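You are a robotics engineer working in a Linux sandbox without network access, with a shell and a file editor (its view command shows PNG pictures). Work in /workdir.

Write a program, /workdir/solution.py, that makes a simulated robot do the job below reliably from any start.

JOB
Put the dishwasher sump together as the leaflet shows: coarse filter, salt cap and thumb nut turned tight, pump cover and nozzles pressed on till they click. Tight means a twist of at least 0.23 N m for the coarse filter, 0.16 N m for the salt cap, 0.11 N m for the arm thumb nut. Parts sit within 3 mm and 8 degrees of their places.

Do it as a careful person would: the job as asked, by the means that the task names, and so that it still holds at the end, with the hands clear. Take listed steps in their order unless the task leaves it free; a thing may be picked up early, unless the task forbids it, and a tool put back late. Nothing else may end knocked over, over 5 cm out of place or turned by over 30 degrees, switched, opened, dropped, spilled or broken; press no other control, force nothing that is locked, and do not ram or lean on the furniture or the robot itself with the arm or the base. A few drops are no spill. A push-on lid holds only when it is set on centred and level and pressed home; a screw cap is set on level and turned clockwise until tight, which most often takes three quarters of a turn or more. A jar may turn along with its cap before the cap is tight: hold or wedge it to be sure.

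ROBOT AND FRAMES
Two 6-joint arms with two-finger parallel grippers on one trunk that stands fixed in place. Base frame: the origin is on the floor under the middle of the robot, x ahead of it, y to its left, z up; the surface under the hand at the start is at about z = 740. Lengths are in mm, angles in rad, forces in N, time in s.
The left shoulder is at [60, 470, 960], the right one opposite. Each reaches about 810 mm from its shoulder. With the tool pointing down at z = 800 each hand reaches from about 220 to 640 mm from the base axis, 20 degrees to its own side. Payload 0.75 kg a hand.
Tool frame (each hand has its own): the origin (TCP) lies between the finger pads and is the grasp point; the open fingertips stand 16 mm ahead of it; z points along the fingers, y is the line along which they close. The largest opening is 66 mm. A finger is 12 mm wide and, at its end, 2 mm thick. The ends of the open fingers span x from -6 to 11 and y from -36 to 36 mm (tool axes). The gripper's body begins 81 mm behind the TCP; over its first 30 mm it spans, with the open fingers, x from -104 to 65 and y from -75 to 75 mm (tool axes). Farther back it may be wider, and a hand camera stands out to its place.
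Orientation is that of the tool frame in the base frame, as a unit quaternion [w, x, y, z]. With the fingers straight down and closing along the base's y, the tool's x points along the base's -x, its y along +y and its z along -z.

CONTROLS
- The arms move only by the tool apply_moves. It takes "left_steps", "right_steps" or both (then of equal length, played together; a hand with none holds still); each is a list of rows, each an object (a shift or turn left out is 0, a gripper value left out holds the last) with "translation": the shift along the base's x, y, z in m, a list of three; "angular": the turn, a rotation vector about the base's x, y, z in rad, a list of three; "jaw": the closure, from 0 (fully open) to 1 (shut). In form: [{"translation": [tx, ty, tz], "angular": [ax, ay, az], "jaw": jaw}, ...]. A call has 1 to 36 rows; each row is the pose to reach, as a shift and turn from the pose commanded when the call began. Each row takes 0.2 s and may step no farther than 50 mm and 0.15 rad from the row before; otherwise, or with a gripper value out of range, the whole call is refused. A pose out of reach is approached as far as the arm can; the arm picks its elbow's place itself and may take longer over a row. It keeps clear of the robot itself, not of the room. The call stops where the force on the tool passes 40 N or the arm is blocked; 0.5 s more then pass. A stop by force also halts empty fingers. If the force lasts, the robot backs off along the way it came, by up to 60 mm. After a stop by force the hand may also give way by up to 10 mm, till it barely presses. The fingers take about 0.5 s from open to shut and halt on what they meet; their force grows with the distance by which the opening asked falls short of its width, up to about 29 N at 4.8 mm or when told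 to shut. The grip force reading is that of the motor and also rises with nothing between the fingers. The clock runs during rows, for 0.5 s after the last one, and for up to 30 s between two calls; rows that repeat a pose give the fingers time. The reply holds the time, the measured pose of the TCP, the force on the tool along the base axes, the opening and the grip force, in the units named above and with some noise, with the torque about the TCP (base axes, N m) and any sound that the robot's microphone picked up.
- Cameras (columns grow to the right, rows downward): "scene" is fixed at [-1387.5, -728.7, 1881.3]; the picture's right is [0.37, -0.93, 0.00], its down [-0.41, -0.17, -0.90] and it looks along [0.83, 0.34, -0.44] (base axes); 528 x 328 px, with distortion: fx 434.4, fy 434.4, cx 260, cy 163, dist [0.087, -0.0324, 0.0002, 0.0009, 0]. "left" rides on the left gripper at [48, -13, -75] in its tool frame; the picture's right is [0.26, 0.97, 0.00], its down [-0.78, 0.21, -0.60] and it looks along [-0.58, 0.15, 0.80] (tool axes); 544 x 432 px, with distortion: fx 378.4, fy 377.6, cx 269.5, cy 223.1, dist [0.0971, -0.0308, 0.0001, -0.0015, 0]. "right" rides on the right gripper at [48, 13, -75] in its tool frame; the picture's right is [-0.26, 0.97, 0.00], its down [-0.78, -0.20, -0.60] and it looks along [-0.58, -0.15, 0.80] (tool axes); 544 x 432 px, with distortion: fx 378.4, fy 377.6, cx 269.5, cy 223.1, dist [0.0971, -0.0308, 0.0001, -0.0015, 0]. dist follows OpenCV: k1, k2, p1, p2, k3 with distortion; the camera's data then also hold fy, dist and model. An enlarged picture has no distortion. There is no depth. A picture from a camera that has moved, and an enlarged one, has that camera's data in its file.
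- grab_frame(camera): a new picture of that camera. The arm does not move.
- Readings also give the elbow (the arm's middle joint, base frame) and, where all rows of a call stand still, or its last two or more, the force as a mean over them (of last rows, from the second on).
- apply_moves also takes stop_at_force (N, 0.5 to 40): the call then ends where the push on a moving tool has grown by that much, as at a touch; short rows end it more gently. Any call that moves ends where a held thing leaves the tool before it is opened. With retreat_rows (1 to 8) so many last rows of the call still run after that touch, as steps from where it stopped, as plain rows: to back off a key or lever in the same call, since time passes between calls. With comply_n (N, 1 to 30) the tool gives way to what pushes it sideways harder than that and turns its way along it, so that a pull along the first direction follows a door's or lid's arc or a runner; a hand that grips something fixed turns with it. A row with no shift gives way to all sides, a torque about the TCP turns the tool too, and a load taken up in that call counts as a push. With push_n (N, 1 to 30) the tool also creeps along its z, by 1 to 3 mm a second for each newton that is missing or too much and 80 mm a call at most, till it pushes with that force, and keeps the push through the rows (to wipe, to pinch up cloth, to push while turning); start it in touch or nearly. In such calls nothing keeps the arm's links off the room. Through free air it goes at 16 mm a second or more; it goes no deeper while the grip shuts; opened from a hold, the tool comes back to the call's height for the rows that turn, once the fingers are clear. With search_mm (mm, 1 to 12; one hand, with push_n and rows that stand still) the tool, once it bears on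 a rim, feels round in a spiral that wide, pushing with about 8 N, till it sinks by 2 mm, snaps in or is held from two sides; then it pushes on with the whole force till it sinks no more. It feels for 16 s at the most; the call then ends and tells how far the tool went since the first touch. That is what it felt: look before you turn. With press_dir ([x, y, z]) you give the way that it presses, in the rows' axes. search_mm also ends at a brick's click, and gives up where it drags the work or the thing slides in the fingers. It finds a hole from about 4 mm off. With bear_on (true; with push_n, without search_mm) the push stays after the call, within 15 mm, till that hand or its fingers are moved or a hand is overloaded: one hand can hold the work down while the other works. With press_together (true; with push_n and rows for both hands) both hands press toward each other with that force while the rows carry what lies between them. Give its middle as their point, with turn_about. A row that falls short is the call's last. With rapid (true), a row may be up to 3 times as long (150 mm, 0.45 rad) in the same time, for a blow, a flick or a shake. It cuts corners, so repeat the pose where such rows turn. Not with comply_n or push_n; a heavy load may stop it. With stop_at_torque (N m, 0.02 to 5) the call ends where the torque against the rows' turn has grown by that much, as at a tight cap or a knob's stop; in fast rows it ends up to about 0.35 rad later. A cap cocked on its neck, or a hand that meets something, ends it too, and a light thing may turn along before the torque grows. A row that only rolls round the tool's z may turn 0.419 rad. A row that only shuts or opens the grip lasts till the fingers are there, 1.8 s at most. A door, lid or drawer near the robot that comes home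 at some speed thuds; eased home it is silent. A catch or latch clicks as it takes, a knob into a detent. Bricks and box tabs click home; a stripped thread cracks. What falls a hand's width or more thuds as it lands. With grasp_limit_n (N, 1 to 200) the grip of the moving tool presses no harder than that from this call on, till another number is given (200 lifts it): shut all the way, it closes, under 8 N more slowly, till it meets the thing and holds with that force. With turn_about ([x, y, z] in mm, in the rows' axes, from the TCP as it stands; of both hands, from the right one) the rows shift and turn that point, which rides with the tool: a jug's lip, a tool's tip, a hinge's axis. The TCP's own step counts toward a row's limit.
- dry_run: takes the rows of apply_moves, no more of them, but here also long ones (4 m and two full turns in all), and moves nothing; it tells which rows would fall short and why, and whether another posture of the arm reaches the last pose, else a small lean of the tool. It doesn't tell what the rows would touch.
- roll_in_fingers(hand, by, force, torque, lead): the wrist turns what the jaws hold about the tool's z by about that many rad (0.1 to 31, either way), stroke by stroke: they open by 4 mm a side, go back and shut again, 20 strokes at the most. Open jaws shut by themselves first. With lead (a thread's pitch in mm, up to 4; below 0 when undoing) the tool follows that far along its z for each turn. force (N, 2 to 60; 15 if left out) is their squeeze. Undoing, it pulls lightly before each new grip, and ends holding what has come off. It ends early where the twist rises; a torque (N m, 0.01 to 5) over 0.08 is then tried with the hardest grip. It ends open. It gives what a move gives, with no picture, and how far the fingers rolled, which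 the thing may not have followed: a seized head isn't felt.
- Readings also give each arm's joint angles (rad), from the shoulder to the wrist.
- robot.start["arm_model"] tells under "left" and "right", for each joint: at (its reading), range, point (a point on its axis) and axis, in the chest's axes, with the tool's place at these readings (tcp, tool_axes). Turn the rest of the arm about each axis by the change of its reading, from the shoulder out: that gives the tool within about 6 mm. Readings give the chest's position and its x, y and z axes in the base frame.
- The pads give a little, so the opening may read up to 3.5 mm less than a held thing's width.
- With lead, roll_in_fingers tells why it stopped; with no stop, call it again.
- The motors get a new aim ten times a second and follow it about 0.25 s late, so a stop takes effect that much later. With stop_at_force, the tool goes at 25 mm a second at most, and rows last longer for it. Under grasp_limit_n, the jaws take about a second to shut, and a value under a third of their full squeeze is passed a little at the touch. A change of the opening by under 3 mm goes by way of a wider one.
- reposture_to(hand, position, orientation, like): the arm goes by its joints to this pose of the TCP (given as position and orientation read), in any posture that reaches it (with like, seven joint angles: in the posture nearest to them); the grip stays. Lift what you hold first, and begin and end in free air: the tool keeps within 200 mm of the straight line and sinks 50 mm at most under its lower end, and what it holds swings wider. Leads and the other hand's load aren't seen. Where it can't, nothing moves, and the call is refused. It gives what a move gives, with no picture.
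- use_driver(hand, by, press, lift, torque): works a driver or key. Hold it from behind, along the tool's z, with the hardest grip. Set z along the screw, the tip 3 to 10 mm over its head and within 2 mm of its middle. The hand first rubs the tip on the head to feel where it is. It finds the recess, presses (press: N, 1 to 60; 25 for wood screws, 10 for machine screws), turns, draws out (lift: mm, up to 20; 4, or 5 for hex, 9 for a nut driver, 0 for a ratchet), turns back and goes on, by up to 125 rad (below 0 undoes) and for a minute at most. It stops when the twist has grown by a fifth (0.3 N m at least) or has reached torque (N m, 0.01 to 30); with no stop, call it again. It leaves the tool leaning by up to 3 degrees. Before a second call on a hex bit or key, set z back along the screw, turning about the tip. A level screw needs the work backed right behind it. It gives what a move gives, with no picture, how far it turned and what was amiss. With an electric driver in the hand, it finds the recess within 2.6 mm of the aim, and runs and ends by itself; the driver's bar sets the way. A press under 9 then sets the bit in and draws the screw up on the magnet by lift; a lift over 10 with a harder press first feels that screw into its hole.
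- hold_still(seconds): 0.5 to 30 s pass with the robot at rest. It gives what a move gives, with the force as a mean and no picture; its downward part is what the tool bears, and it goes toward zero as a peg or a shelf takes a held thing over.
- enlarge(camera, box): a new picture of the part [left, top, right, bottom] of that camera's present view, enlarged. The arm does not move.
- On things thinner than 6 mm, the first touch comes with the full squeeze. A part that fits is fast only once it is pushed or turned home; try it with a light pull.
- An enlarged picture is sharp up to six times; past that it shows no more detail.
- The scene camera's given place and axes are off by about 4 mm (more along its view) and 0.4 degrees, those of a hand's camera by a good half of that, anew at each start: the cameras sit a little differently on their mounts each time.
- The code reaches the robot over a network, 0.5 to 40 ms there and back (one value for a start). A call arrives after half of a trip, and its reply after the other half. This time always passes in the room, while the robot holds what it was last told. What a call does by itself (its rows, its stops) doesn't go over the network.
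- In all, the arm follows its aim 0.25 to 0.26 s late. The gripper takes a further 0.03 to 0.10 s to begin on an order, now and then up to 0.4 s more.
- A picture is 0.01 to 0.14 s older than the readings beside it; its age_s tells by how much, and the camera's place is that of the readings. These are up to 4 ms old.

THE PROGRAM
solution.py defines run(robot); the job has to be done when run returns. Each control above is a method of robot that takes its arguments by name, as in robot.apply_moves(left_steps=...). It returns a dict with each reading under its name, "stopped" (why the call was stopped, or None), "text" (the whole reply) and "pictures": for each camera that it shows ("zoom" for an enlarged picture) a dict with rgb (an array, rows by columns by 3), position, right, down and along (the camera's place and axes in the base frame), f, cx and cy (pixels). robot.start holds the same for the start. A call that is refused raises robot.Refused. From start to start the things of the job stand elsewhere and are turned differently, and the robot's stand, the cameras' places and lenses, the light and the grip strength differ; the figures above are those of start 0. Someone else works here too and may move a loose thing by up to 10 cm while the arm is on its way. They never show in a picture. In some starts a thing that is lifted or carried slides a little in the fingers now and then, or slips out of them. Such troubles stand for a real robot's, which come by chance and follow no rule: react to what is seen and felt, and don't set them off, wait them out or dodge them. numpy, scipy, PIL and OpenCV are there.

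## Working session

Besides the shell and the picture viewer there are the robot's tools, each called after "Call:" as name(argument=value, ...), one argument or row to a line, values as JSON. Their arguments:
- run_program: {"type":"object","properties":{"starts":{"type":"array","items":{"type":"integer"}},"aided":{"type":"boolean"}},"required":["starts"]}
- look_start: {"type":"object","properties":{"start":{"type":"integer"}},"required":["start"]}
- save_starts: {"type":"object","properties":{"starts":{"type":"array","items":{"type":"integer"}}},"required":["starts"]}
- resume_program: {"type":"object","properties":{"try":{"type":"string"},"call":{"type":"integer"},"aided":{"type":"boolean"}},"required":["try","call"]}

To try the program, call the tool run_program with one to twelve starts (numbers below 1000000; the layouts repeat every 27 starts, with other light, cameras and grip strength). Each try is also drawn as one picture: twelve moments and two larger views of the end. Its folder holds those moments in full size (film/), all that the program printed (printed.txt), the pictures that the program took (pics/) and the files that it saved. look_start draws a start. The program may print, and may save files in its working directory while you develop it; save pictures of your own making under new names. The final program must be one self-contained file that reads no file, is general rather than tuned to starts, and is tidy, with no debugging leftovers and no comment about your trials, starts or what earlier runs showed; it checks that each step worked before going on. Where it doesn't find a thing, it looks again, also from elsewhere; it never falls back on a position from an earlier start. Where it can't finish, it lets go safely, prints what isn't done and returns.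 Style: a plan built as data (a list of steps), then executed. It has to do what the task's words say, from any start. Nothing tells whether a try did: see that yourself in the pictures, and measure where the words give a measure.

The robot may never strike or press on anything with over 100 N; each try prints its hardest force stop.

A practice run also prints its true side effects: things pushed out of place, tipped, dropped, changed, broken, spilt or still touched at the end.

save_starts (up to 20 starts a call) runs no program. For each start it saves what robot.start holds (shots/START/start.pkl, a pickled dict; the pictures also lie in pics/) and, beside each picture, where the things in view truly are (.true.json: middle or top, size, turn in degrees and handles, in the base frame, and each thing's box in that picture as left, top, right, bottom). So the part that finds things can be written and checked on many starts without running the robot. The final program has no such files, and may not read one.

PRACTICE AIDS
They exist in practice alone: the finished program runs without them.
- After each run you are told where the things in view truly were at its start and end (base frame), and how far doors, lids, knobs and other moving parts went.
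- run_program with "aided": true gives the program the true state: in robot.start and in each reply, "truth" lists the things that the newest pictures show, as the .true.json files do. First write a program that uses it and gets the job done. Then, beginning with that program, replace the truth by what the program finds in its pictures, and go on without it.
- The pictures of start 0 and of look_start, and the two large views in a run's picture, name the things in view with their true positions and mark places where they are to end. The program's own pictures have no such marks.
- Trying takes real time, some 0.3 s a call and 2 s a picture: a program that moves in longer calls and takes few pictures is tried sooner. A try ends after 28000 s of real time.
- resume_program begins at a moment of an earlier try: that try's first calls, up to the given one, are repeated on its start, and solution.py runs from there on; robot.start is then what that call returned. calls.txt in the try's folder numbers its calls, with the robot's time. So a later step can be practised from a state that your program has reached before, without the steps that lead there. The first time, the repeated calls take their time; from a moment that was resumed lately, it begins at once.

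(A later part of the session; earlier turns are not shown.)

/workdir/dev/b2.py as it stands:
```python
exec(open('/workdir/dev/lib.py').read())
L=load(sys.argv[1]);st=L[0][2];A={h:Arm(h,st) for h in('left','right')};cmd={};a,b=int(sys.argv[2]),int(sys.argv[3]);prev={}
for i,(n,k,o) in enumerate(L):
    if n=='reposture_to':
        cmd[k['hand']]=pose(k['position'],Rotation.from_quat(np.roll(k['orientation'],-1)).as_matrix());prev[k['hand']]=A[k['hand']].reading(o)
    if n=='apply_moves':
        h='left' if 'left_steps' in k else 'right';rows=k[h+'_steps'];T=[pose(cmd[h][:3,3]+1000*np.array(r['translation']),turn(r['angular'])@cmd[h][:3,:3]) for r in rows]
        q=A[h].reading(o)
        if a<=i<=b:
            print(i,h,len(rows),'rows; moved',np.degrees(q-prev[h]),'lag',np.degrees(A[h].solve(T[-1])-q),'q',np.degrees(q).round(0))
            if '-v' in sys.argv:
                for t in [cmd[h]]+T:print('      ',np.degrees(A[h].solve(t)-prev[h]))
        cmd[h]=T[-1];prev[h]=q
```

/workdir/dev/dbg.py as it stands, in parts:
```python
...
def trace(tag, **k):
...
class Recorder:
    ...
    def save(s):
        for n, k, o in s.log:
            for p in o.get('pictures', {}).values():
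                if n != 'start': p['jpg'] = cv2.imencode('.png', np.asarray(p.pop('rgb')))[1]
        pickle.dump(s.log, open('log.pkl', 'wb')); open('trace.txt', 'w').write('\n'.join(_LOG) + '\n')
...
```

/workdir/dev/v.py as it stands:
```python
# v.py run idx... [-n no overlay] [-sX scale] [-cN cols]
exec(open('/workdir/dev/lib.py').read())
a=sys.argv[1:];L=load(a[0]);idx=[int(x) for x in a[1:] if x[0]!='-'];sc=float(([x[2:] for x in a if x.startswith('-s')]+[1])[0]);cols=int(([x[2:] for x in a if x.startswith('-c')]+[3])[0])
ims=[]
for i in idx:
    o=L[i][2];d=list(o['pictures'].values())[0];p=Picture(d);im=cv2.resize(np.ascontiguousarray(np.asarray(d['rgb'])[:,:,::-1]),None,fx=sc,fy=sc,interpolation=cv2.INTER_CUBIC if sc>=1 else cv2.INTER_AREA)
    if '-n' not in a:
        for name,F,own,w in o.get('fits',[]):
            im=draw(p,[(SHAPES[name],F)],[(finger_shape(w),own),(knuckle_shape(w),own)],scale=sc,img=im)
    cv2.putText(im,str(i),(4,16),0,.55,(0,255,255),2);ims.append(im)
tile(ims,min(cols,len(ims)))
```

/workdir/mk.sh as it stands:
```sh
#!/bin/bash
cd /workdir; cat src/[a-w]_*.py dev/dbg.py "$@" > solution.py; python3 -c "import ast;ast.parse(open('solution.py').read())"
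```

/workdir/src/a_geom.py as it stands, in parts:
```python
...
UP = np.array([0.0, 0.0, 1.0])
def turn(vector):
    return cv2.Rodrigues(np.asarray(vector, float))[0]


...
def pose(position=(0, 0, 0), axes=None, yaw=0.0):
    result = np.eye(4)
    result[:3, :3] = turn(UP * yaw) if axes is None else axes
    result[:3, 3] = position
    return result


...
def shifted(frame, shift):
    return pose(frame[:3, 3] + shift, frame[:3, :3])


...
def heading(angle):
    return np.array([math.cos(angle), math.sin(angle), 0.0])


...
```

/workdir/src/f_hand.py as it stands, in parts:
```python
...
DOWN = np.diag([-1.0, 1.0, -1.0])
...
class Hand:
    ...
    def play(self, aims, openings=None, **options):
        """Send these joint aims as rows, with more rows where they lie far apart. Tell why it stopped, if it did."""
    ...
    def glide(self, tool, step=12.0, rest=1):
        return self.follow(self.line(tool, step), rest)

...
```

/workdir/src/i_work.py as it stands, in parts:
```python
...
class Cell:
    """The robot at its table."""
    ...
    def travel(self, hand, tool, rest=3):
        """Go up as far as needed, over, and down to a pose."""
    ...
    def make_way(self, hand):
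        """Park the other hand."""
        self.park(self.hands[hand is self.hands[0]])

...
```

Call:
run_program(
  starts=[9,22,1,25],
  aided=true,
)

```text
start 9: the program ran to its end; ended at 72 s after 45 calls; force stops 0; side effects: none; picture: runs/023_start9/film.png
truly, at the start (base frame, mm): dishwasher sump middle [525.0, 85.0, 798.0], turned -90.0 degrees; sump seal middle [418.0, 256.0, 751.0], turned -87.0 degrees; flat screen middle [575.0, 313.0, 750.0], turned -98.0 degrees; fine filter middle [325.0, 313.0, 769.0], turned -151.0 degrees; pump impeller middle [389.0, 154.0, 753.0], turned 25.0 degrees; spray arm middle [310.0, 95.0, 750.0], turned -90.0 degrees; coarse filter middle [580.0, -135.0, 773.0], turned 96.0 degrees; pump cover middle [380.0, 21.0, 756.0], turned -105.0 degrees; salt cap middle [474.0, -136.0, 750.0], turned 163.0 degrees; arm thumb nut middle [370.0, -147.0, 749.0], turned 121.0 degrees; orange nozzle middle [345.0, -98.0, 749.0], turned 79.0 degrees; blue nozzle middle [524.0, -62.0, 747.0], turned 97.0 degrees; orange nozzle middle [401.0, 81.0, 749.0], turned -20.0 degrees; yellow baby bottle middle [400.0, -255.0, 796.0], turned -90.0 degrees; bottle teat middle [315.0, -250.0, 758.0], turned -90.0 degrees; green baby bottle middle [485.0, -255.0, 796.0], turned -90.0 degrees
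truly, at the end (base frame, mm): dishwasher sump middle [525.0, 85.0, 798.0], turned -90.0 degrees; sump seal middle [493.0, 141.0, 797.0], turned -94.0 degrees; flat screen middle [575.0, 313.0, 750.0], turned -98.0 degrees; fine filter middle [325.0, 313.0, 769.0], turned -151.0 degrees; pump impeller middle [389.0, 154.0, 753.0], turned 25.0 degrees; spray arm middle [310.0, 95.0, 750.0], turned -90.0 degrees; coarse filter middle [580.0, -135.0, 773.0], turned 96.0 degrees; pump cover middle [380.0, 21.0, 756.0], turned -105.0 degrees; salt cap middle [474.0, -136.0, 750.0], turned 163.0 degrees; arm thumb nut middle [370.0, -147.0, 749.0], turned 121.0 degrees; seal rest middle [418.0, 257.0, 744.0], turned -89.0 degrees; sump leaflet middle [758.0, 63.0, 873.0], turned -90.0 degrees; union nut middle [580.0, 417.0, 751.0], turned -90.0 degrees; trap cup middle [393.0, 417.0, 764.0], turned -90.0 degrees; vent insert middle [315.0, -475.0, 749.0], turned -90.0 degrees; trap body middle [485.0, 461.0, 777.0], turned -90.0 degrees
.pose()[:3, 3])
    ~~~~~~~~~~~~~~~~^^^^^^^^^^^^^^^^^^^^^^^^^^^^^^^^^^^^^^^^^^^^^^^^^
  File "solution.py", line 1614, in seek
    hand = c.hands[p[1] < 0]; c.make_way(hand); p = np.array([*p[:2], 740.])
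           ~~~~~~~^^^^^^^^^^
TypeError: list indices must be integers or slices, not numpy.bool

start 22: the program ran to its end; ended at 694 s after 562 calls; force stops 1, the hardest at 40 N; side effects: dw coarse is still touched; picture: runs/023_start22/film.png
truly, at the start (base frame, mm): dishwasher sump middle [525.0, -65.0, 798.0], turned -90.0 degrees; sump seal middle [415.0, 159.0, 751.0], turned -65.0 degrees; flat screen middle [579.0, 148.0, 750.0], turned -35.0 degrees; fine filter middle [304.0, 220.0, 769.0], turned 8.0 degrees; pump impeller middle [691.0, -340.0, 753.0], turned 81.0 degrees; bearing ring middle [340.0, -320.0, 744.0], turned -26.0 degrees; spray arm middle [310.0, -55.0, 750.0], turned -90.0 degrees; coarse filter middle [632.0, -248.0, 773.0], turned 48.0 degrees; pump cover middle [472.0, -258.0, 756.0], turned -54.0 degrees; salt cap middle [341.0, -241.0, 750.0], turned 129.0 degrees; arm thumb nut middle [275.0, -346.0, 749.0], turned 101.0 degrees; blue nozzle middle [369.0, -1.0, 747.0], turned -29.0 degrees; orange nozzle middle [640.0, -81.0, 749.0], turned -146.0 degrees; blue nozzle middle [356.0, 63.0, 747.0], turned -142.0 degrees; orange nozzle middle [265.0, -105.0, 749.0], turned 33.0 degrees; seal rest middle [415.0, 159.0, 744.0], turned -65.0 degrees
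truly, at the end (base frame, mm): dishwasher sump middle [478.0, -65.0, 798.0], turned -91.0 degrees; sump seal middle [472.0, 3.0, 788.0], turned -61.0 degrees; flat screen middle [480.0, 3.0, 800.0], turned -91.0 degrees; fine filter middle [472.0, 3.0, 779.0], turned -2.0 degrees; bearing ring middle [512.0, -76.0, 828.0], turned -6.0 degrees; spray arm middle [310.0, -55.0, 750.0], turned -90.0 degrees; coarse filter middle [472.0, 3.0, 795.0], turned -88.0 degrees; pump cover middle [434.0, -74.0, 802.0], turned -31.0 degrees; salt cap middle [444.0, -150.0, 798.0], turned 128.0 degrees; arm thumb nut middle [275.0, -346.0, 749.0], turned 101.0 degrees; blue nozzle middle [369.0, -1.0, 747.0], turned -29.0 degrees; orange nozzle middle [640.0, -81.0, 749.0], turned -146.0 degrees; orange nozzle middle [265.0, -105.0, 749.0], turned 33.0 degrees; seal rest middle [414.0, 158.0, 744.0], turned -65.0 degrees; trap cup middle [393.0, 267.0, 764.0], turned -90.0 degrees; union nut middle [580.0, 267.0, 751.0], turned -90.0 degrees
tart + step) for step in steps]))
    ~~~~~~~~~~^^^^^^^^^^^^^^^^^^^^^^^^^^^^^^^^^^^^^^^^^^^^^^^^^^^^^^^^^^^^^^^^^^^^^^^^^^^^^^^^^^^^^
  File "solution.py", line 984, in check
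    raise Trouble(f"the {hand.side} arm was stopped: {stopped}")
<run_path>.Trouble: the right arm was stopped: out of reach

start 1: the program ran to its end; ended at 486 s after 404 calls; force stops 0; side effects: dw coarse is still touched; picture: runs/023_start1/film.png
truly, at the start (base frame, mm): dishwasher sump middle [519.0, -60.0, 798.0], turned -84.0 degrees; sump seal middle [431.0, 188.0, 751.0], turned -90.0 degrees; flat screen middle [578.0, 138.0, 750.0], turned -100.0 degrees; fine filter middle [310.0, 244.0, 769.0], turned 95.0 degrees; pump impeller middle [477.0, -233.0, 753.0], turned -132.0 degrees; bearing ring middle [316.0, -108.0, 744.0], turned -59.0 degrees; spray arm middle [391.0, -65.0, 750.0], turned -91.0 degrees; coarse filter middle [594.0, -257.0, 773.0], turned 69.0 degrees; pump cover middle [457.0, -305.0, 756.0], turned -77.0 degrees; salt cap middle [361.0, -308.0, 750.0], turned -141.0 degrees; arm thumb nut middle [284.0, -308.0, 749.0], turned 69.0 degrees; blue nozzle middle [240.0, -31.0, 747.0], turned 62.0 degrees; orange nozzle middle [390.0, 98.0, 749.0], turned -104.0 degrees; blue nozzle middle [306.0, -196.0, 747.0], turned 168.0 degrees; orange nozzle middle [331.0, 76.0, 749.0], turned -13.0 degrees; seal rest middle [431.0, 188.0, 744.0], turned -90.0 degrees
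truly, at the end (base frame, mm): dishwasher sump middle [519.0, -61.0, 798.0], turned -84.0 degrees; flat screen middle [512.0, 7.0, 800.0], turned -85.0 degrees; fine filter middle [505.0, 6.0, 779.0], turned 96.0 degrees; bearing ring middle [553.0, -67.0, 828.0], turned -74.0 degrees; spray arm middle [391.0, -65.0, 750.0], turned -91.0 degrees; coarse filter middle [574.0, -310.0, 773.0], turned 73.0 degrees; pump cover middle [476.0, -75.0, 802.0], turned 37.0 degrees; salt cap middle [495.0, -149.0, 798.0], turned -175.0 degrees; arm thumb nut middle [284.0, -308.0, 749.0], turned 69.0 degrees; blue nozzle middle [240.0, -31.0, 747.0], turned 62.0 degrees; orange nozzle middle [390.0, 98.0, 749.0], turned -104.0 degrees; blue nozzle middle [306.0, -196.0, 747.0], turned 168.0 degrees; orange nozzle middle [331.0, 76.0, 749.0], turned -13.0 degrees; pink baby bottle middle [570.0, -405.0, 796.0], turned -90.0 degrees; green baby bottle middle [485.0, -405.0, 796.0], turned -90.0 degrees; yellow baby bottle middle [400.0, -405.0, 796.0], turned -90.0 degrees
.pose()[:3, 3])
    ~~~~~~~~~~~~~~~~^^^^^^^^^^^^^^^^^^^^^^^^^^^^^^^^^^^^^^^^^^^^^^^^^
  File "solution.py", line 1614, in seek
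    hand = c.hands[p[1] < 0]; c.make_way(hand); p = np.array([*p[:2], 740.])
           ~~~~~~~^^^^^^^^^^
TypeError: list indices must be integers or slices, not numpy.bool

start 25: the program ran to its end; ended at 323 s after 198 calls; force stops 0; side effects: none; picture: runs/023_start25/film.png
truly, at the start (base frame, mm): dishwasher sump middle [510.0, -9.0, 798.0], turned -79.0 degrees; sump seal middle [402.0, 217.0, 751.0], turned -86.0 degrees; flat screen middle [555.0, 206.0, 750.0], turned 115.0 degrees; fine filter middle [317.0, 204.0, 769.0], turned 76.0 degrees; pump impeller middle [374.0, -259.0, 753.0], turned -95.0 degrees; bearing ring middle [262.0, -354.0, 744.0], turned -110.0 degrees; spray arm middle [295.0, 5.0, 750.0], turned -86.0 degrees; coarse filter middle [601.0, -242.0, 773.0], turned 18.0 degrees; pump cover middle [288.0, -196.0, 756.0], turned 168.0 degrees; salt cap middle [491.0, -278.0, 750.0], turned -90.0 degrees; arm thumb nut middle [403.0, -189.0, 749.0], turned 94.0 degrees; blue nozzle middle [381.0, 23.0, 747.0], turned -65.0 degrees; orange nozzle middle [637.0, 97.0, 749.0], turned -88.0 degrees; blue nozzle middle [646.0, 45.0, 747.0], turned -45.0 degrees; orange nozzle middle [648.0, -61.0, 749.0], turned 141.0 degrees; seal rest middle [402.0, 217.0, 744.0], turned -86.0 degrees
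truly, at the end (base frame, mm): dishwasher sump middle [481.0, -13.0, 798.0], turned -81.0 degrees; sump seal middle [462.0, 52.0, 788.0], turned -100.0 degrees; flat screen middle [470.0, 53.0, 800.0], turned -81.0 degrees; fine filter middle [338.0, 290.0, 769.0], turned 73.0 degrees; spray arm middle [295.0, 5.0, 750.0], turned -86.0 degrees; coarse filter middle [601.0, -242.0, 773.0], turned 18.0 degrees; salt cap middle [491.0, -278.0, 750.0], turned -90.0 degrees; arm thumb nut middle [403.0, -189.0, 749.0], turned 94.0 degrees; blue nozzle middle [381.0, 23.0, 747.0], turned -65.0 degrees; orange nozzle middle [637.0, 97.0, 749.0], turned -88.0 degrees; seal rest middle [402.0, 217.0, 744.0], turned -86.0 degrees; trap cup middle [393.0, 317.0, 764.0], turned -90.0 degrees; outlet pipe middle [310.0, 355.0, 777.0], turned -90.0 degrees; dip tube middle [395.0, 397.0, 774.0], turned -90.0 degrees; trap body middle [485.0, 361.0, 777.0], turned -90.0 degrees; union nut middle [580.0, 317.0, 751.0], turned -90.0 degrees
.pose()[:3, 3])
    ~~~~~~~~~~~~~~~~^^^^^^^^^^^^^^^^^^^^^^^^^^^^^^^^^^^^^^^^^^^^^^^^^
  File "solution.py", line 1614, in seek
    hand = c.hands[p[1] < 0]; c.make_way(hand); p = np.array([*p[:2], 740.])
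           ~~~~~~~^^^^^^^^^^
TypeError: list indices must be integers or slices, not numpy.bool
```

```bash
cd /workdir; ls runs | tail -5; cat > dev/t.sh <<'E'
#!/bin/bash
# t.sh run pattern [width]
grep -E "$2" /workdir/runs/$1*/trace.txt | sed -E 's/ +/ /g; s/\[ /[/g; s/ \]/]/g' | cut -c1-${3:-170}
E
chmod +x dev/t.sh; dev/t.sh 023_start22 "route|fetch|prospect|drag|shut|held|over |entered|seated|press|TROUBLE|RESULT|STOP|TEXT|stroke|False" | grep -v "sink" | head -90
```

```text
020_start4
023_start1
023_start22
023_start25
023_start9
[24] prospect now -71.92 best (np.float64(71.92272843424021), array([-4.20000000e+01, 5.14351656e-15, 0.00000000e+00]))
[32] shut hand right thing sump width 43.70 expected 43 miss [-0.34 -0.95 2.4]
[33] drag miss [-13.04 9.66 -0.] F [21.2 11. -4.9] lag [1.59 -2.7 -0.04 0.63 0.57 -1.28]
[34] drag miss [-6.79 8.19 -0.] F [20. 5.9 -4.1] lag [2.18 -2.54 -0.33 1.17 0.44 -1.59]
[35] drag miss [3.77 0.2 -0.] F [6.7 -3.3 -6.3] lag [1.79 -2.31 -0.72 0.84 0.16 -1.88]
[40] route seal left merit -4.97 tilt,way,yaw [15. 10. 30.] None
[50] shut hand left thing seal width 58.50 expected 61 miss [0.12 0.78 0.76]
[52] held thing seal change [-0.27 0.01 0.34 0.03 0.05 -0.]
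[60] over thing seal off [0.01 -0.62 9.15 -0.05 0.2 -0.23]
[65] entered thing seal over 1.11 entry 9 clicked False off [0.69 0.79 1.11 0.2 0.06 -0.22]
[70] seated thing seal seen True off [0.26 0.24 -1.59 0.22 -1.01 -0.15]
[70] RESULT seal True
[70] route impeller right merit -9.24 tilt,way,yaw [24. -80. 220.] None
[79] shut hand right thing impeller width 11.60 expected 12.60 miss [0.79 0.4 1.98]
[81] held thing impeller change [-0.58 0.21 0.18 -0.42 0.64 -0.]
[86] over thing impeller off [-0.35 0.33 17.89 -0.38 0.25 -0.48]
[90] entered thing impeller over 13.91 entry 15.40 clicked False off [-0.18 -1.65 13.91 -1.46 0.27 -0.5]
[98] over thing impeller off [0.14 0.26 18.16 5.58 0.71 -0.03]
[102] entered thing impeller over 14.21 entry 15.40 clicked False off [0.01 -1.21 14.21 4.73 0.77 -0.1]
[110] over thing impeller off [-0.14 -1.32 17.34 3.95 0.89 -0.07]
[114] entered thing impeller over 12.70 entry 15.40 clicked False off [-0.06 -3.45 12.7 3.19 0.77 -0.1]
[122] over thing impeller off [-0.03 1.72 18.49 4.51 0.6 -0.16]
[129] entered thing impeller over -0.56 entry 15.40 clicked False off [-0.07 -0.57 -0.56 3.48 0.66 0.07]
[134] seated thing impeller seen True off [-0.49 0.04 0.02 -1.45 1.19 0.31]
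[134] RESULT impeller True
[134] route flat screen left merit -15.45 tilt,way,yaw [30. 69.95 0.] None
[142] shut hand left thing flat screen width 33.30 expected 32.80 miss [0.03 -0.14 2.22]
[144] held thing flat screen change [0.8 -0.23 -0.6 0.41 -0.09 2.03]
[152] over thing flat screen off [0.17 0.26 8.17 -0.31 -0.14 0.36]
[157] entered thing flat screen over -1.28 entry 6.60 clicked False off [0.7 2.29 -1.28 0.44 -0.06 -0.64]
[162] seated thing flat screen seen True off [-1.4 -2.74 0.9 2.17 2.36 0.54]
[162] RESULT flat screen True
[162] route pump cover right merit -0.11 tilt,way,yaw [0. 80. 60.] None
[165] sight right pump cover True 0.65 504 f 642 sur 0 [471.52 -256.74 0. 0. -0. -54.]
[167] sight right pump cover True 0.62 497 f 578 sur 14 [471.34 -257.16 0. 0. -0. -54.01]
[171] shut hand right thing pump cover width 49.10 expected 50.80 miss [0.39 -0.59 0.06]
[173] sight right pump cover True 0.70 603 f 568 sur 0 [3.7 -0.09 27.07 -115.71 137.18 -0.35]
[173] held thing pump cover change [-0.41 -0.05 0.47 0.02 0.07 -0.]
[176] sight right pump cover True 0.65 599 f 565 sur 0 [3.78 -0.08 26.91 -115.72 137.2 -0.35]
[181] over thing pump cover off [0.06 1.26 10.61 0.2 -0.3 0.1]
[184] entered thing pump cover over 8.18 entry 10 clicked False off [0.33 2.86 8.18 0.68 -0.49 0.01]
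[188] sight right pump cover True 0.55 592 f 565 sur 84 [5.22 -0.04 26.68 115.2 -136.57 -0.91]
[193] over thing pump cover off [0.23 0.3 14.97 -0.74 0.86 -0.22]
[199] entered thing pump cover over 1.32 entry 10 clicked False off [0.17 0.28 1.32 -0.44 0.94 -0.33]
[200] press clicked False force [-6.8 -6.1 16.8] z 787.17
[201] press clicked True force [-9.9 -7.6 17.2] z 785.85
[206] sight right pump cover True 0.63 500 f 634 sur 1 [10.18 -43.88 46.37 -0.07 0.06 59.53]
[206] seated thing pump cover seen True off [0.19 -0.1 0.37 -0.03 0.08 -0.47]
[206] truth pump cover [435.0, -74.0, 802.0] [786.0, 818.0] -32.00 0
[206] RESULT pump cover True
[206] route fine filter left merit -5.34 tilt,way,yaw [18. -50. 90.] None
[215] shut hand left thing fine filter width 44.70 expected 45.60 miss [-0.51 0.53 0.34]
[217] held thing fine filter change [-0.33 0.04 0.19 -0.36 -0.22 -0.]
[225] over thing fine filter off [-0.13 0.28 45.69 0.52 0.05 0.01]
[232] entered thing fine filter over 1.03 entry 46.50 clicked False off [1.14 -0.19 1.03 0.18 -0.25 -0.32]
[237] seated thing fine filter seen True off [0.04 0.44 0.8 -0.1 -0.03 -0.22]
[237] RESULT fine filter True
[237] route salt cap right merit -0.08 tilt,way,yaw [0. -90. 220.] None
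[246] shut hand right thing salt cap width 55.90 expected 56.40 miss [0.06 0.95 0.29]
[248] held thing salt cap change [-0.12 -0.01 0.67 0.09 0.29 -0.]
[256] over thing salt cap off [-0.13 0.96 5.8 0.31 0.15 -0.16]
[260] entered thing salt cap over 0.04 entry 5.40 clicked False off [-0.03 0.55 0.04 0.38 0.31 -0.28]
[260] stroke hand right thing salt cap height 0.04
[301] shut hand right thing salt cap width 55.30 expected 56.40 miss [0.27 -0.55 0.68]
[301] stroke hand right thing salt cap height -1.84
[360] shut hand right thing salt cap width 56.10 expected 56.40 miss [0.04 0.07 -0.41]
[360] stroke hand right thing salt cap height -4.77
[420] shut hand right thing salt cap width 55.90 expected 56.40 miss [0.82 -0.32 0.67]
[420] stroke hand right thing salt cap height -8.07
[431] seated thing salt cap seen True off [-0.34 0.3 -7.78 -0.22 0.69 -17.71]
[431] RESULT salt cap True
[431] route bearing ring right merit -4.97 tilt,way,yaw [12. 30. 100.] None
[441] shut hand right thing bearing ring width 26.20 expected 27.60 miss [0.54 -0.53 1.18]
[443] held thing bearing ring change [0.64 -0.07 -0.16 -0.49 -2.04 -0.]
[451] over thing bearing ring off [-0.8 -0.26 34.02 -0.5 0.01 0.]
[458] entered thing bearing ring over -1.13 entry 32.30 clicked False off [1.45 0.48 -1.13 -0.33 -0.43 -0.33]
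[463] seated thing bearing ring seen True off [0.74 0.43 -0.6 0.01 -1.23 -0.2]
[463] RESULT bearing ring True
[463] route coarse filter right merit -8.24 tilt,way,yaw [24. -50. 190.] None
[471] shut hand right thing coarse filter width 50.30 expected 51.20 miss [0.23 -0.03 0.97]
[473] held thing coarse filter change [-0.42 -0.15 -0.36 -0.76 0.19 1.46]
[479] over thing coarse filter off [-0.34 0.23 46.6 -0.18 0.09 -0.29]
[486] entered thing coarse filter over 3.04 entry 45.30 clicked False off [0.07 -0.08 3.04 -0.37 -0.24 0.15]
[486] stroke hand right thing coarse filter height 3.04
[506] shut hand left thing coarse filter width 50.50 expected 51.20 miss [0.17 -0.19 -0.47]
[506] stroke hand left thing coarse filter height 3.04
[517] shut hand left thing coarse filter width 50.50 expected 51.20 miss [0.44 -0.06 -0.17]
[517] stroke hand left thing coarse filter height 3.40
[543] shut hand left thing coarse filter width 50.70 expected 51.20 miss [0.01 -0.29 -0.23]
[543] stroke hand left thing coarse filter height 0.88
```

```bash
cd /workdir; cat > dev/turns.py <<'E'
import sys,re,glob
for l in open(glob.glob(f'/workdir/runs/{sys.argv[1]}*/trace.txt')[0]):
    m=re.search(r'turn angle (\S+) felt (\S+)',l)
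    if m: print(f'{float(m[2])*100:.0f}',end=' ')
    elif ' stroke ' in l: print('\n'+l.strip(),end=': ')
    elif 'TROUBLE' in l or ('truth' in l and any(w in l for w in('cap','coarse','nut'))): print('|',l.strip()[:110],end=' ')
print()
E
python3 dev/turns.py 023_start22; python3 dev/turns.py 023_start1; dev/t.sh 023_start22 "^\[(42[1-7]|49[0-8]|5[45][0-9]|56.)\]" 210 | head -50
```

```text
[260] stroke hand right thing salt cap height 0.04: 2 6 8 6 10 13 8 10 8 3 6 7 5 6 7 10 7 8 5 5 4 10 11 5 6 5 2 8 4 | [293] truth salt cap [445.0, -150.0, 804.0] [794.0, 813.0] -38.00 0 
[301] stroke hand right thing salt cap height -1.84: 6 6 3 0 3 5 5 5 8 9 5 10 7 4 8 6 4 8 9 6 3 6 7 3 2 1 1 3 5 7 8 11 11 13 10 9 9 5 14 9 6 9 11 5 12 5 10 2 | [353] truth salt cap [445.0, -150.0, 801.0] [791.0, 810.0] 49.00 0 
[360] stroke hand right thing salt cap height -4.77: 6 2 2 6 9 9 5 5 3 10 14 10 10 10 6 7 8 10 7 13 5 5 8 3 -2 1 6 -1 4 5 6 10 10 8 9 8 8 1 4 2 2 9 3 8 9 16 22 32 | [412] truth salt cap [445.0, -150.0, 798.0] [788.0, 807.0] 136.00 0 
[420] stroke hand right thing salt cap height -8.07: 32 81 71 94 122 | [429] truth salt cap [445.0, -150.0, 798.0] [788.0, 807.0] 128.00 0 | [431] truth salt cap [445.0, -150.0, 798.0] [788.0, 807.0] 128.00 0 
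[486] stroke hand right thing coarse filter height 3.04: 4 4 5 12 9 12 9 18 8 11 | [500] truth coarse filter [472.0, 3.0, 798.0] [766.0, 831.0] 45.00 0 
[506] stroke hand left thing coarse filter height 3.04: | [510] truth coarse filter [472.0, 3.0, 798.0] [766.0, 831.0] 44.00 0 
[517] stroke hand left thing coarse filter height 3.40: -8 -7 -1 -4 -2 11 8 -3 6 10 -1 1 1 3 9 -1 5 7 | [539] truth coarse filter [472.0, 3.0, 796.0] [764.0, 829.0] -59.00 0 
[543] stroke hand left thing coarse filter height 0.88: -6 -7 -7 -11 27 76 57 62 97 78 | [557] truth coarse filter [472.0, 3.0, 795.0] [763.0, 828.0] -88.00 0 | [559] TROUBLE what the right arm was stopped: stopped in row 18 (right hand): the force on the tool passed its 

[198] stroke hand right thing salt cap height -0.85: 5 4 12 3 6 9 11 10 5 3 9 9 10 11 4 7 3 8 7 3 6 8 7 6 6 8 3 5 8 | [231] truth salt cap [495.0, -149.0, 804.0] [794.0, 813.0] 18.00 0 
[240] stroke hand right thing salt cap height -2.23: 3 2 4 7 6 9 4 3 9 7 4 0 5 12 4 5 10 4 10 7 7 7 6 5 7 9 8 2 2 5 3 3 7 6 2 5 5 3 7 2 6 7 3 6 0 8 4 8 | [292] truth salt cap [495.0, -149.0, 801.0] [791.0, 810.0] 104.00 0 
[300] stroke hand right thing salt cap height -5.18: 2 4 1 -2 4 -1 5 4 9 4 3 7 5 4 6 5 10 7 7 8 9 8 6 6 9 8 9 7 9 9 8 7 8 7 4 10 2 6 6 6 11 7 6 3 14 16 20 31 | [352] truth salt cap [495.0, -149.0, 798.0] [788.0, 807.0] -169.00 0 
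[360] stroke hand right thing salt cap height -8.16: 31 101 53 41 57 | [369] truth salt cap [495.0, -149.0, 798.0] [788.0, 807.0] -175.00 0 | [371] truth salt cap [495.0, -149.0, 798.0] [788.0, 807.0] -175.00 0 | [402] TROUBLE what the coarse filter is not where it was 
[421] turn angle 5.73 felt 0.32 rel [0.04 0.16 0.07 0.03 -0.1 -4.36] lag [-0.02 -0.14 -0.34 0.06 0.13 1.33] F [4.3 4. 7.7] T [0.13 0.42 0.32] w 55.90
[422] turn angle 11.46 felt 0.81 rel [-0.01 0.19 0.08 0.07 -0.11 -8.06] lag [0. -0.09 -0.43 0.03 0.21 3.39] F [1.6 -0.1 5.2] T [0.06 0.16 0.81] w 55.90
[423] turn angle 17.19 felt 0.71 rel [-0.28 0.22 -0.16 0.09 -0.12 -14.16] lag [-0.03 -0.07 -0.52 0.03 0.3 2.99] F [-2. -1.7 1.8] T [0.14 -0.14 0.71] w 55.90
[424] turn angle 22.92 felt 0.94 rel [-1.2 0.11 -0.08 -0.18 -0.24 -19.17] lag [-0.2 0.01 -1.02 0.35 0.31 3.38] F [-5.5 -5.8 2.] T [0.33 0.17 0.94] w 55.30
[425] turn angle 28.65 felt 1.22 rel [-1.69 0.14 -0.39 -0.24 -0.2 -23.32] lag [-0.24 0.01 -1.08 0.36 0.29 4.91] F [-7.1 -6.2 4.3] T [0.21 -0.16 1.22] w 55.40
[490] turn angle 22.92 felt 0.12 rel [-0. 0.19 -0.27 0.35 -0.41 -22.3] lag [0.13 0.29 -1.66 0.18 1.41 0.34] F [-4.3 -7. 0.1] T [0.1 -0.25 0.1] w 50.30
[491] turn angle 28.65 felt 0.09 rel [-0.09 0.11 -0.49 0.29 -0.42 -27.98] lag [0.1 0.28 -1.67 0.3 1.35 0.27] F [-4. -7.3 0.3] T [0.2 -0.27 0.12] w 50.30
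[492] turn angle 34.38 felt 0.12 rel [-0.13 -0. -0.54 0.12 -0.3 -33.76] lag [0.1 0.14 -1.35 0.24 0.96 0.33] F [-3. -5.7 -0.7] T [0. -0.15 0.1] w 50.30
[493] turn angle 40.11 felt 0.09 rel [-0.46 -0.02 -0.68 0.27 -0.39 -39.19] lag [0.08 0.44 -2.02 0.37 1.52 0.37] F [-3.8 -7.7 -0.9] T [0.07 -0.12 0.11] w 50.30
[494] turn angle 45.84 felt 0.18 rel [-1.19 -0.23 -0.75 0.06 -0.11 -44.81] lag [0.12 0.43 -1.91 0.05 1.24 0.71] F [-3. -7.8 0.] T [-0.05 -0.27 0.14] w 50.30
[495] turn angle 51.57 felt 0.08 rel [-1.12 -0.06 -0.88 -0.01 -0.08 -50.95] lag [0.07 0.21 -1.49 0.12 0.81 0.33] F [-6.1 -10.4 1.4] T [0.14 -0.18 0.14] w 50.30
[496] turn angle 57.30 felt 0.11 rel [-0.93 0.04 -1.16 0.24 -0.19 -56.54] lag [0.05 0.6 -2.37 0.32 1.52 0.11] F [-6.2 -11.8 1.7] T [0.02 -0.17 0.12] w 50.30
[540] travel left 848.95 miss [-0.72 -0.14 0.12]
[540] lower miss [0.76 0.19 -28.12]
[541] lower miss [-0.43 1.21 -13.92]
[542] lower miss [0.01 -0.29 -0.23]
[543] shut hand left thing coarse filter width 50.70 expected 51.20 miss [0.01 -0.29 -0.23]
[543] stroke hand left thing coarse filter height 0.88
[544] turn angle 5.73 felt -0.06 rel [0.26 -0.05 -0.09 -0.04 -0.16 -5.37] lag [0.05 -2.55 0.16 -0.32 -0.04 0.47] F [13.2 -18.3 0.6] T [0.35 0.11 0.08] w 50.70
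[545] turn angle 11.46 felt -0.07 rel [0.16 0. -0.29 -0.05 -0.11 -11.39] lag [0.15 -2.44 -0.04 -0.22 0.16 0.18] F [12.2 -18.3 -0.3] T [0.4 0.08 0.09] w 50.70
[546] turn angle 17.19 felt -0.07 rel [0.23 -0.02 -0.33 -0.06 -0.16 -16.86] lag [0.18 -2.47 0.03 -0.32 0.11 0.49] F [12. -18.6 -0.2] T [0.41 0.13 0.09] w 50.70
[547] turn angle 22.92 felt -0.11 rel [0.12 0.06 -0.49 -0.07 -0.17 -22.84] lag [0.16 -2.35 -0.21 -0.27 0.35 0.26] F [12.9 -18.9 -1.] T [0.5 -0.04 0.09] w 50.70
[548] turn angle 28.65 felt 0.27 rel [0.1 -0.13 -0.66 -0.31 -0.08 -27.57] lag [0.17 -2.5 0.1 -0.28 0.05 1.26] F [12.4 -16.1 -0.5] T [0.75 -0.15 0.57] w 50.70
[549] turn angle 34.38 felt 0.76 rel [-0.6 -0.67 -0.73 -1.26 0.3 -31.11] lag [0.06 -2.54 0.26 0.1 -0.17 3.32] F [11.8 -16.7 0.] T [0.34 0.07 0.87] w 50.80
[550] turn angle 40.11 felt 0.57 rel [-1.11 -0.1 -0.92 -0.93 0.27 -37.41] lag [0.15 -2.43 0.02 -0.11 -0.06 2.89] F [10.7 -15.5 -0.5] T [0.19 0.14 0.61] w 50.70
[551] turn angle 45.84 felt 0.62 rel [-1.01 -0.14 -1.04 -0.98 0.26 -43.36] lag [0.11 -2.37 -0.11 -0.01 0.15 2.62] F [12.7 -17.1 -0.9] T [0.38 0.05 0.73] w 50.20
[552] turn angle 51.57 felt 0.97 rel [-1.67 -0.28 -0.91 -1.48 0.51 -47.85] lag [0.09 -2.34 -0.11 0.1 0.05 3.88] F [5.3 -9.5 -0.5] T [0.14 0.04 1.] w 50.30
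[553] turn angle 57.30 felt 0.78 rel [-1.35 -0.43 -1.04 -1.42 0.6 -53.87] lag [0.06 -2.49 0.17 0.2 -0.1 3.49] F [10.8 -13.9 -0.1] T [0.23 0.16 0.8] w 50.80
[557] sight left sump True 0.87 231 f 378 sur 1 [477.31 -63.77 0.02 -0.01 -0.03 -91.14]
[557] sight left coarse filter True 0.46 241 f 378 sur 0 [-68.04 -7.95 23.13 0.03 0. -22.98]
[557] truth dishwasher sump [478.0, -65.0, 798.0] [740.0, 857.0] -91.00 0
[557] truth coarse filter [472.0, 3.0, 795.0] [763.0, 828.0] -88.00 0
[558] TEXT right hand out of reach, approached as far as the arm can: row 17 (row 17: the arm would meet the other arm; short by 26.0 mm and 0.035 rad)
[558] STOPPED stopped in row 18 (right hand): the force on the tool passed its limit at 40 N (the readings are from after the stop) (hand on the other arm); the commanded pose is now the measured one
[559] travel right 842.53 miss [55.89 -63.12 51.91]
[559] TROUBLE what the right arm was stopped: stopped in row 18 (right hand): the force on the tool passed its limit at 40 N (the readings are from after the stop) (hand on the other arm); the commanded pose is
[561] TEXT right hand out of reach, approached as far as the arm can: row 1 (row 1: the arm would meet the other arm; short by 12.0 mm and 0.035 rad)
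[562] Traceback (most recent call last):
```

```bash
cd /workdir; dev/t.sh 023_start22 "^\[(8[2-9]|90|9[3-9]|17[5-9]|18[0-4]|14[7-9]|15[0-7])\] (lower|sink|travel|sight)" 140; python3 dev/b2.py 023_start22 177 184 | cut -c1-170; for s in 1 25 9; do dev/t.sh 023_start$s/ "over thing|entered|TROUBLE" 110 2>/dev/null; grep -E "over thing|entered|TROUBLE|fetch|seated" runs/023_start$s/trace.txt | sed -E 's/ +/ /g; s/thing //; s/entry.*False//' | cut -c1-110; done
```

```text
[82] travel right 957.50 miss [-1.79 1.09 -0.07]
[83] sight right sump True 0.76 457 f 378 sur 1 [478.18 -64.21 -0.02 -0.05 -0.01 -91.6]
[84] sight right impeller True 0.50 371 f 813 sur 5 [11.34 0.18 27.03 -102.94 -122.95 21.62]
[84] lower miss [1.18 -1.71 -14.51]
[85] lower miss [1.01 -0.09 -4.7]
[86] lower miss [0.03 0.46 0.]
[86] sink over 18.90 behind 0.00 force [0.7 -0.3 3.] aside [0. 0.]
[87] sink over 16.35 behind 0.95 force [1.5 1.7 2.4] aside [-0.11 0.06]
[88] sink over 15.73 behind 3.84 force [-1.7 0. 12.1] aside [0.51 0.53]
[89] sink over 15.43 behind 7.04 force [-4. -3.6 11.] aside [0.37 0.24]
[90] sink over 14.91 behind 10.02 force [-4. -3.2 15.] aside [1.44 1.36]
[93] sight right sump True 0.76 458 f 378 sur 0 [478.29 -64.17 -0.04 -0.07 -0.01 -91.57]
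[94] sight right impeller True 0.45 385 f 813 sur 197 [13.26 0.17 25.88 -99.32 -118.59 26.6]
[94] lower miss [0.84 2.08 -14.71]
[95] lower miss [-3.07 -2.47 -17.97]
[96] lower miss [-4.15 -4.54 -18.88]
[97] lower miss [-0.1 -0.27 -3.5]
[98] lower miss [0.28 0.03 -0.26]
[98] sink over 19.16 behind 0.00 force [1.2 2.1 3.4] aside [0. 0.]
[99] sink over 15.94 behind 0.28 force [1.1 1.8 5.8] aside [0.12 -0.16]
[147] sight left flat screen True 0.56 465 f 378 sur 32 [45.69 -5.83 -0.63 87.1 -126.62 -23.85]
[147] lower miss [-0.9 0.57 -11.91]
[148] lower miss [0.05 0.93 -10.59]
[149] lower miss [-1.45 0.94 -11.13]
[150] lower miss [-1.89 2.79 -10.91]
[151] lower miss [0.49 -0.33 -3.34]
[152] lower miss [-0.26 0.17 0.93]
[152] sink over 9.17 behind 0.00 force [2.7 -2.7 1.1] aside [0. 0.]
[153] sink over 8.81 behind 3.14 force [-1.5 2.3 3.8] aside [0.3 -0.19]
[154] sink over 6.04 behind 3.88 force [-0.4 2.3 1.2] aside [1.52 -0.28]
[155] sink over 1.35 behind 2.68 force [-9. 11.9 1.5] aside [1.49 0.51]
[156] sink over 0.12 behind 4.96 force [-7.5 9.2 4.2] aside [1.71 0.23]
[157] sink over -0.28 behind 8.05 force [2.9 -3.8 8.4] aside [2.01 -0.57]
[175] sight right sump True 0.80 362 f 378 sur 5 [478.43 -64.03 -0.01 -0.06 -0.03 -91.41]
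[176] sight right pump cover True 0.65 599 f 565 sur 0 [3.78 -0.08 26.91 -115.72 137.2 -0.35]
[176] lower miss [3.25 3.63 -11.29]
[177] lower miss [-0.89 -1.09 -3.64]
[178] lower miss [-1.18 -1.84 0.29]
[179] lower miss [1.35 0.83 1.83]
[180] lower miss [1.27 0.66 1.72]
[181] lower miss [-0.7 -1.05 1.89]
[181] sink over 11.61 behind 0.00 force [-2.5 -2.6 3.4] aside [0. 0.]
[182] sink over 11.44 behind 3.33 force [-1.1 -0.9 7.9] aside [0.13 -0.09]
[183] sink over 10.76 behind 6.16 force [-4.3 -4.2 8.5] aside [0.41 0.38]
[184] sink over 9.18 behind 8.07 force [-5.3 -6. 10.3] aside [1.07 1.22]
177 right 4 rows; moved [ 0.01  0.83 -0.13  0.   -2.09  0.17] lag [ 0.15 -0.28 -0.42  0.12 -0.36  0.02] q [47. 48. 58. -1. 73. -2.]
178 right 3 rows; moved [ 0.03  0.4   0.02  0.01 -0.5   0.23] lag [ 0.12 -0.41 -0.23  0.08  0.01 -0.  ] q [47. 49. 58. -1. 72. -2.]
179 right 3 rows; moved [ 0.05  0.16  0.01 -0.12  0.79  0.17] lag [ 0.07 -0.57 -0.25  0.09 -0.24 -0.14] q [47. 49. 58. -1. 73. -2.]
180 right 3 rows; moved [ 0.01 -0.   -0.02  0.   -0.02  0.11] lag [ 0.07 -0.57 -0.23 -0.01 -0.61 -0.32] q [47. 49. 58. -1. 73. -2.]
181 right 3 rows; moved [-0.    0.    0.01 -0.06 -0.68 -0.29] lag [ 0.07 -0.57 -0.24 -0.08 -0.27 -0.21] q [47. 49. 58. -1. 73. -2.]
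182 right 3 rows; moved [ 0.03  0.02 -0.   -0.11 -0.01  0.  ] lag [ 0.04 -0.32 -0.05  0.03 -0.71 -0.21] q [47. 49. 58. -1. 73. -2.]
183 right 3 rows; moved [ 0.01  0.04  0.05  0.   -0.23  0.06] lag [ 0.03 -0.09  0.07  0.03 -0.92 -0.26] q [47. 49. 59. -1. 72. -2.]
184 right 3 rows; moved [ 0.01  0.02  0.27  0.   -0.66  0.11] lag [ 0.03  0.16 -0.04  0.02 -0.71 -0.38] q [47. 49. 59. -1. 72. -2.]
[43] over seal off [-0.82 -0.51 9.11 -0.14 0.53 -0.08]
[48] entered seal over 1.10  off [ 0.57 0.93 1.1 0.1 0.06 -0.08]
[53] seated seal seen True off [ 0.08 0.02 -0.88 0.73 -0.47 -0.08]
[72] over impeller off [-0.08 0.02 15.9 0.25 -0.21 -0.39]
[75] entered impeller over 14.81  off [-2.59 1.07 14.81 0.57 0.29 0.01]
[84] over impeller off [ 0.67 0.83 17.61 4.69 1.35 -0.39]
[87] entered impeller over 7.29  off [ 0.77 -0.07 7.29 4.6 1.45 -0.39]
[92] seated impeller seen True off [ 0.39 0.06 2.92 2.46 2.15 -0.28]
[112] over flat screen off [ 0.26 -0.15 6.21 -0.22 0.71 0.38]
[116] entered flat screen over -1.02  off [ 0.24 1.11 -1.02 0.25 0.62 0.09]
[121] seated flat screen seen True off [ 2.74 6.34 -4.91 0.77 0.94 -0.15]
[138] over pump cover off [-0.46 -0.01 9.21 -0.33 0.15 0.33]
[141] entered pump cover over 0.11 entry 10 clicked True off [-0.1 -0.21 0.11 -0.33 0.05 0.43]
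[146] seated pump cover seen True off [-0.23 -0.06 0.28 0.1 -0.04 0.37]
[163] over fine filter off [ 0.32 -0.04 47.9 0.56 -0.39 -0.32]
[170] entered fine filter over -1.34  off [-1.56 -0.72 -1.34 0.2 0.02 -0.61]
[175] seated fine filter seen True off [-0.49 -0.16 0.22 -0.17 0.28 -0.58]
[193] over salt cap off [-0.16 0.18 7.43 0.46 0.13 -0.01]
[198] entered salt cap over -0.85  off [ 0.4 0.39 -0.85 0.49 -0.1 -0.64]
[371] seated salt cap seen True off [ 0.04 0.14 -8.32 -0.09 0.06 -21.06]
[389] over bearing ring off [ 0.24 -0.15 34.25 1.63 0.87 -0.38]
[395] entered bearing ring over -1.55  off [-0.49 0.93 -1.55 2.1 1.35 -0.27]
[400] seated bearing ring seen True off [-0.01 -0.34 -0.76 0.42 0.23 -0.23]
[402] TROUBLE what the coarse filter is not where it was
[38] fetch blue nozzle left merit -27.60 tilt,way,yaw [ 51. -10. 40.] [340. 30.]
[62] fetch orange nozzle right merit -62.92 tilt,way,yaw [ 39. -110. 180.] [340. 75.]
[99] over seal off [ 0.44 -0.17 11.27 -0.07 0.37 0.04]
[105] entered seal over 1.12  off [ 0.65 1. 1.12 0.47 0.15 -0.06]
[110] seated seal seen True off [ 0.61 0.65 -1.53 0.54 -0.3 -0.12]
[128] over impeller off [-0.29 -0.12 16.46 -0.11 -0.25 -0.1 ]
[133] entered impeller over 0.64  off [ 0.69 0.19 0.64 0. -0.17 -0.34]
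[138] seated impeller seen True off [ 1.41 -0.5 2. -0.17 -0.16 -0.37]
[156] over flat screen off [-0.06 -0.43 7.85 -0.31 -0.98 -0.46]
[161] entered flat screen over -1.04  off [ 0.15 0.69 -1.04 0.28 -1.07 -0.9 ]
[166] seated flat screen seen True off [-1.72 0.38 -1.11 0.75 0.62 0.09]
[182] over pump cover off [ 0.18 0.07 11.44 -1.22 0.46 0.15]
[186] entered pump cover over 0.60 entry 10 clicked True off [ 0.02 -0.1 0.6 -1.45 0.3 -0.17]
[191] seated pump cover seen True off [ 0.28 0.17 0.25 -0.32 -0.05 -0.17]
[194] TROUBLE what the fine filter is not where it was
[33] TROUBLE what the sump is not where it was
[43] TROUBLE what the seal is not where it was
```

```bash
cd /workdir; cat > dev/z1.py <<'E'

def run(robot):
    r = Recorder(robot); c = Cell(r); rng = np.random.default_rng(1)
    hand = c.hands[1]; c.make_way(hand); out = []
    for dist, tilt in ((520, 0.0), (620, 0.45)):
        tool = pose(hand.arm.shoulder + dist * heading(0.7) - 60 * UP, turn(UP * 0.7) @ turn((0, -tilt, 0)) @ DOWN)
        c.travel(hand, shifted(tool, 20 * UP)); hand.glide(tool); q0 = hand.joints.copy(); lead = hand.aim - hand.joints
        E = np.eye(6)
        for variant in 'ABCDE':
            rows = []
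            for k in range(12):
                d = np.zeros(6); d[3:5] = np.radians(rng.uniform(-.45, .45, 2)); aim = q0 + lead + d
                w = hand.WIGGLE * E[5]
                plan = {'A': [aim + w, aim, aim], 'B': [aim + w, aim - w, aim + w, aim - w, aim + w, aim, aim],
                        'C': [aim + .017 * (E[3] + E[4]), aim, aim], 'D': [aim + 4 * w, aim, aim],
                        'E': [aim + .017 * E[4], aim - .01 * E[4], aim + w, aim, aim]}[variant]
                hand.play(plan); rows.append(np.r_[np.degrees(aim - hand.joints), hand.pose()[2, 3] - tool[2, 3]])
            rows = np.array(rows); print(round(math.degrees(q0[2])), variant, 'j4 lag', rows[:, 4].round(2), 'sd', rows.std(0).round(2), 'j3 mean', rows[:, 3].mean().round(2))
    r.save()
E
./mk.sh dev/z1.py; python3 dev/v.py 023_start9 $(grep -E "sight.*False" runs/023_start9/trace.txt | sed 's/^\[\([0-9]*\)\].*/\1/') -c2; python3 dev/v.py 023_start9 $(grep -E "sight.*False" runs/023_start9/trace.txt | sed 's/^\[\([0-9]*\)\].*/\1/') -c2; dev/t.sh 023_start9 "sight" 120
```

```text
[5] sight right sump True 0.82 786 f 378 sur 0 [522.91 84.36 -0. 0.01 -0. -90.94]
[7] sight right sump True 0.86 755 f 378 sur 0 [524.3 85.25 0. 0.01 -0.03 -90.37]
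[9] sight right sump True 0.84 883 f 378 sur 0 [524.23 85.31 -0. 0.01 -0.04 -90.54]
[11] sight right sump True 0.88 690 f 378 sur 0 [523.97 84.94 0. -0.02 -0.06 -90.6]
[14] sight left sump True 0.61 663 f 378 sur 0 [502.31 102.82 -0.03 -0.01 -0.12 -88.26]
[16] sight left sump False 0.34 781 f 378 sur 0 [502.31 102.82 -0.03 -0.01 -0.12 -88.26]
[18] sight left sump False 0.17 569 f 378 sur 0 [502.31 102.82 -0.03 -0.01 -0.12 -88.26]
[20] sight left sump False 0.22 797 f 378 sur 0 [502.31 102.82 -0.03 -0.01 -0.12 -88.26]
[22] sight left sump False 0.23 652 f 378 sur 0 [502.31 102.82 -0.03 -0.01 -0.12 -88.26]
[24] sight left seal True 0.46 280 f 616 sur 2 [415.09 266.18 8.99 -0.01 -0. -87.]
[26] sight left seal True 1.00 433 f 542 sur 629 [417.81 268.25 8.99 -0.09 0.07 -87.]
[31] sight left seal True 1.00 495 f 583 sur 62 [1.58 -0.16 12.44 -74.58 159.79 11.51]
[33] sight left sump False 0.30 511 f 378 sur 0 [509.82 97.13 0. 0.05 -0.17 -88.95]
[38] sight left seal True 0.57 368 f 624 sur 67 [496.84 162.47 65.8 -0.86 2.24 -89.24]
[40] sight left seal True 0.45 445 f 539 sur 266 [499.66 164.11 66.13 1.57 5.51 -89.32]
```

Call:
run_program(
  starts=[9],
)

```text
start 9: the program ran to its end; ended at 176 s after 127 calls; force stops 0; side effects: none; picture: runs/024_start9/film.png
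truly, at the start (base frame, mm): dishwasher sump middle [525.0, 85.0, 798.0], turned -90.0 degrees; sump seal middle [418.0, 256.0, 751.0], turned -87.0 degrees; flat screen middle [575.0, 313.0, 750.0], turned -98.0 degrees; fine filter middle [325.0, 313.0, 769.0], turned -151.0 degrees; pump impeller middle [389.0, 154.0, 753.0], turned 25.0 degrees; spray arm middle [310.0, 95.0, 750.0], turned -90.0 degrees; coarse filter middle [580.0, -135.0, 773.0], turned 96.0 degrees; pump cover middle [380.0, 21.0, 756.0], turned -105.0 degrees; salt cap middle [474.0, -136.0, 750.0], turned 163.0 degrees; arm thumb nut middle [370.0, -147.0, 749.0], turned 121.0 degrees; orange nozzle middle [345.0, -98.0, 749.0], turned 79.0 degrees; blue nozzle middle [524.0, -62.0, 747.0], turned 97.0 degrees; orange nozzle middle [401.0, 81.0, 749.0], turned -20.0 degrees; yellow baby bottle middle [400.0, -255.0, 796.0], turned -90.0 degrees; bottle teat middle [315.0, -250.0, 758.0], turned -90.0 degrees; green baby bottle middle [485.0, -255.0, 796.0], turned -90.0 degrees
truly, at the end (base frame, mm): dishwasher sump middle [525.0, 85.0, 798.0], turned -90.0 degrees; sump seal middle [418.0, 256.0, 751.0], turned -87.0 degrees; flat screen middle [575.0, 313.0, 750.0], turned -98.0 degrees; fine filter middle [325.0, 313.0, 769.0], turned -151.0 degrees; pump impeller middle [389.0, 154.0, 753.0], turned 25.0 degrees; spray arm middle [310.0, 95.0, 750.0], turned -90.0 degrees; coarse filter middle [580.0, -135.0, 773.0], turned 96.0 degrees; pump cover middle [380.0, 21.0, 756.0], turned -105.0 degrees; salt cap middle [474.0, -136.0, 750.0], turned 163.0 degrees; arm thumb nut middle [370.0, -147.0, 749.0], turned 121.0 degrees; orange nozzle middle [401.0, 81.0, 749.0],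 turned -20.0 degrees; pink baby bottle middle [570.0, -255.0, 796.0], turned -90.0 degrees; green baby bottle middle [485.0, -255.0, 796.0], turned -90.0 degrees; yellow baby bottle middle [400.0, -255.0, 796.0], turned -90.0 degrees; sump leaflet middle [758.0, 63.0, 873.0], turned -90.0 degrees; outlet pipe middle [310.0, 455.0, 777.0], turned -90.0 degrees
66 A j4 lag [-0.31 -0.15 -0.53 -0.22 -0.46 -0.11 -0.07 -0.35 -0.4  -0.44 -0.42 -0.1 ] sd [0.01 0.06 0.05 0.11 0.15 0.17 0.72] j3 mean 0.04
66 B j4 lag [-0.26 -0.02 -0.12 -0.05 -0.07  0.06 -0.3   0.21  0.18 -0.12 -0.17  0.02] sd [0.01 0.05 0.14 0.09 0.15 0.15 0.82] j3 mean 0.07
66 C j4 lag [-0.13 -0.09 -0.23 -0.51 -0.64 -0.76 -0.27 -0.26 -0.23  0.1  -0.43 -0.16] sd [0.02 0.03 0.11 0.11 0.23 0.09 0.62] j3 mean -0.04
66 D j4 lag [-0.12 -0.17  0.07  0.03 -0.37 -0.29  0.1  -0.12  0.03 -0.02 -0.18  0.07] sd [0.06 0.01 0.09 0.07 0.14 0.12 0.49] j3 mean -0.01
66 E j4 lag [-0.08 -0.38  0.13  0.09  0.03  0.08  0.02  0.22 -0.29 -0.07  0.18  0.05] sd [0.04 0.01 0.09 0.09 0.17 0.19 0.49] j3 mean 0.03
62 A j4 lag [-0.42 -0.27 -0.27  0.09 -0.06  0.29  0.16  0.06 -0.05 -0.28  0.02 -0.21] sd [0.04 0.06 0.11 0.12 0.21 0.19 1.1 ] j3 mean 0.11
62 B j4 lag [-0.03 -0.04 -0.27 -0.   -0.03 -0.14  0.13  0.13  0.08 -0.51 -0.24 -0.05] sd [0.01 0.06 0.13 0.09 0.18 0.15 0.98] j3 mean 0.07
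62 C j4 lag [-0.29 -0.47 -0.48 -0.35 -0.58 -0.16 -0.41  0.08 -0.23 -0.26 -0.18 -0.17] sd [0.01 0.01 0.1  0.17 0.17 0.11 0.69] j3 mean -0.12
62 D j4 lag [ 0.17  0.06 -0.2  -0.02 -0.05 -0.07  0.16 -0.23 -0.24 -0.67 -0.14 -0.24] sd [0.01 0.03 0.27 0.16 0.22 0.2  1.11] j3 mean 0.0
62 E j4 lag [ 0.07 -0.1  -0.26 -0.25 -0.51 -0.26  0.05 -0.43 -0.27 -0.08  0.03  0.04] sd [0.02 0.03 0.11 0.11 0.19 0.16 0.56] j3 mean 0.02
```

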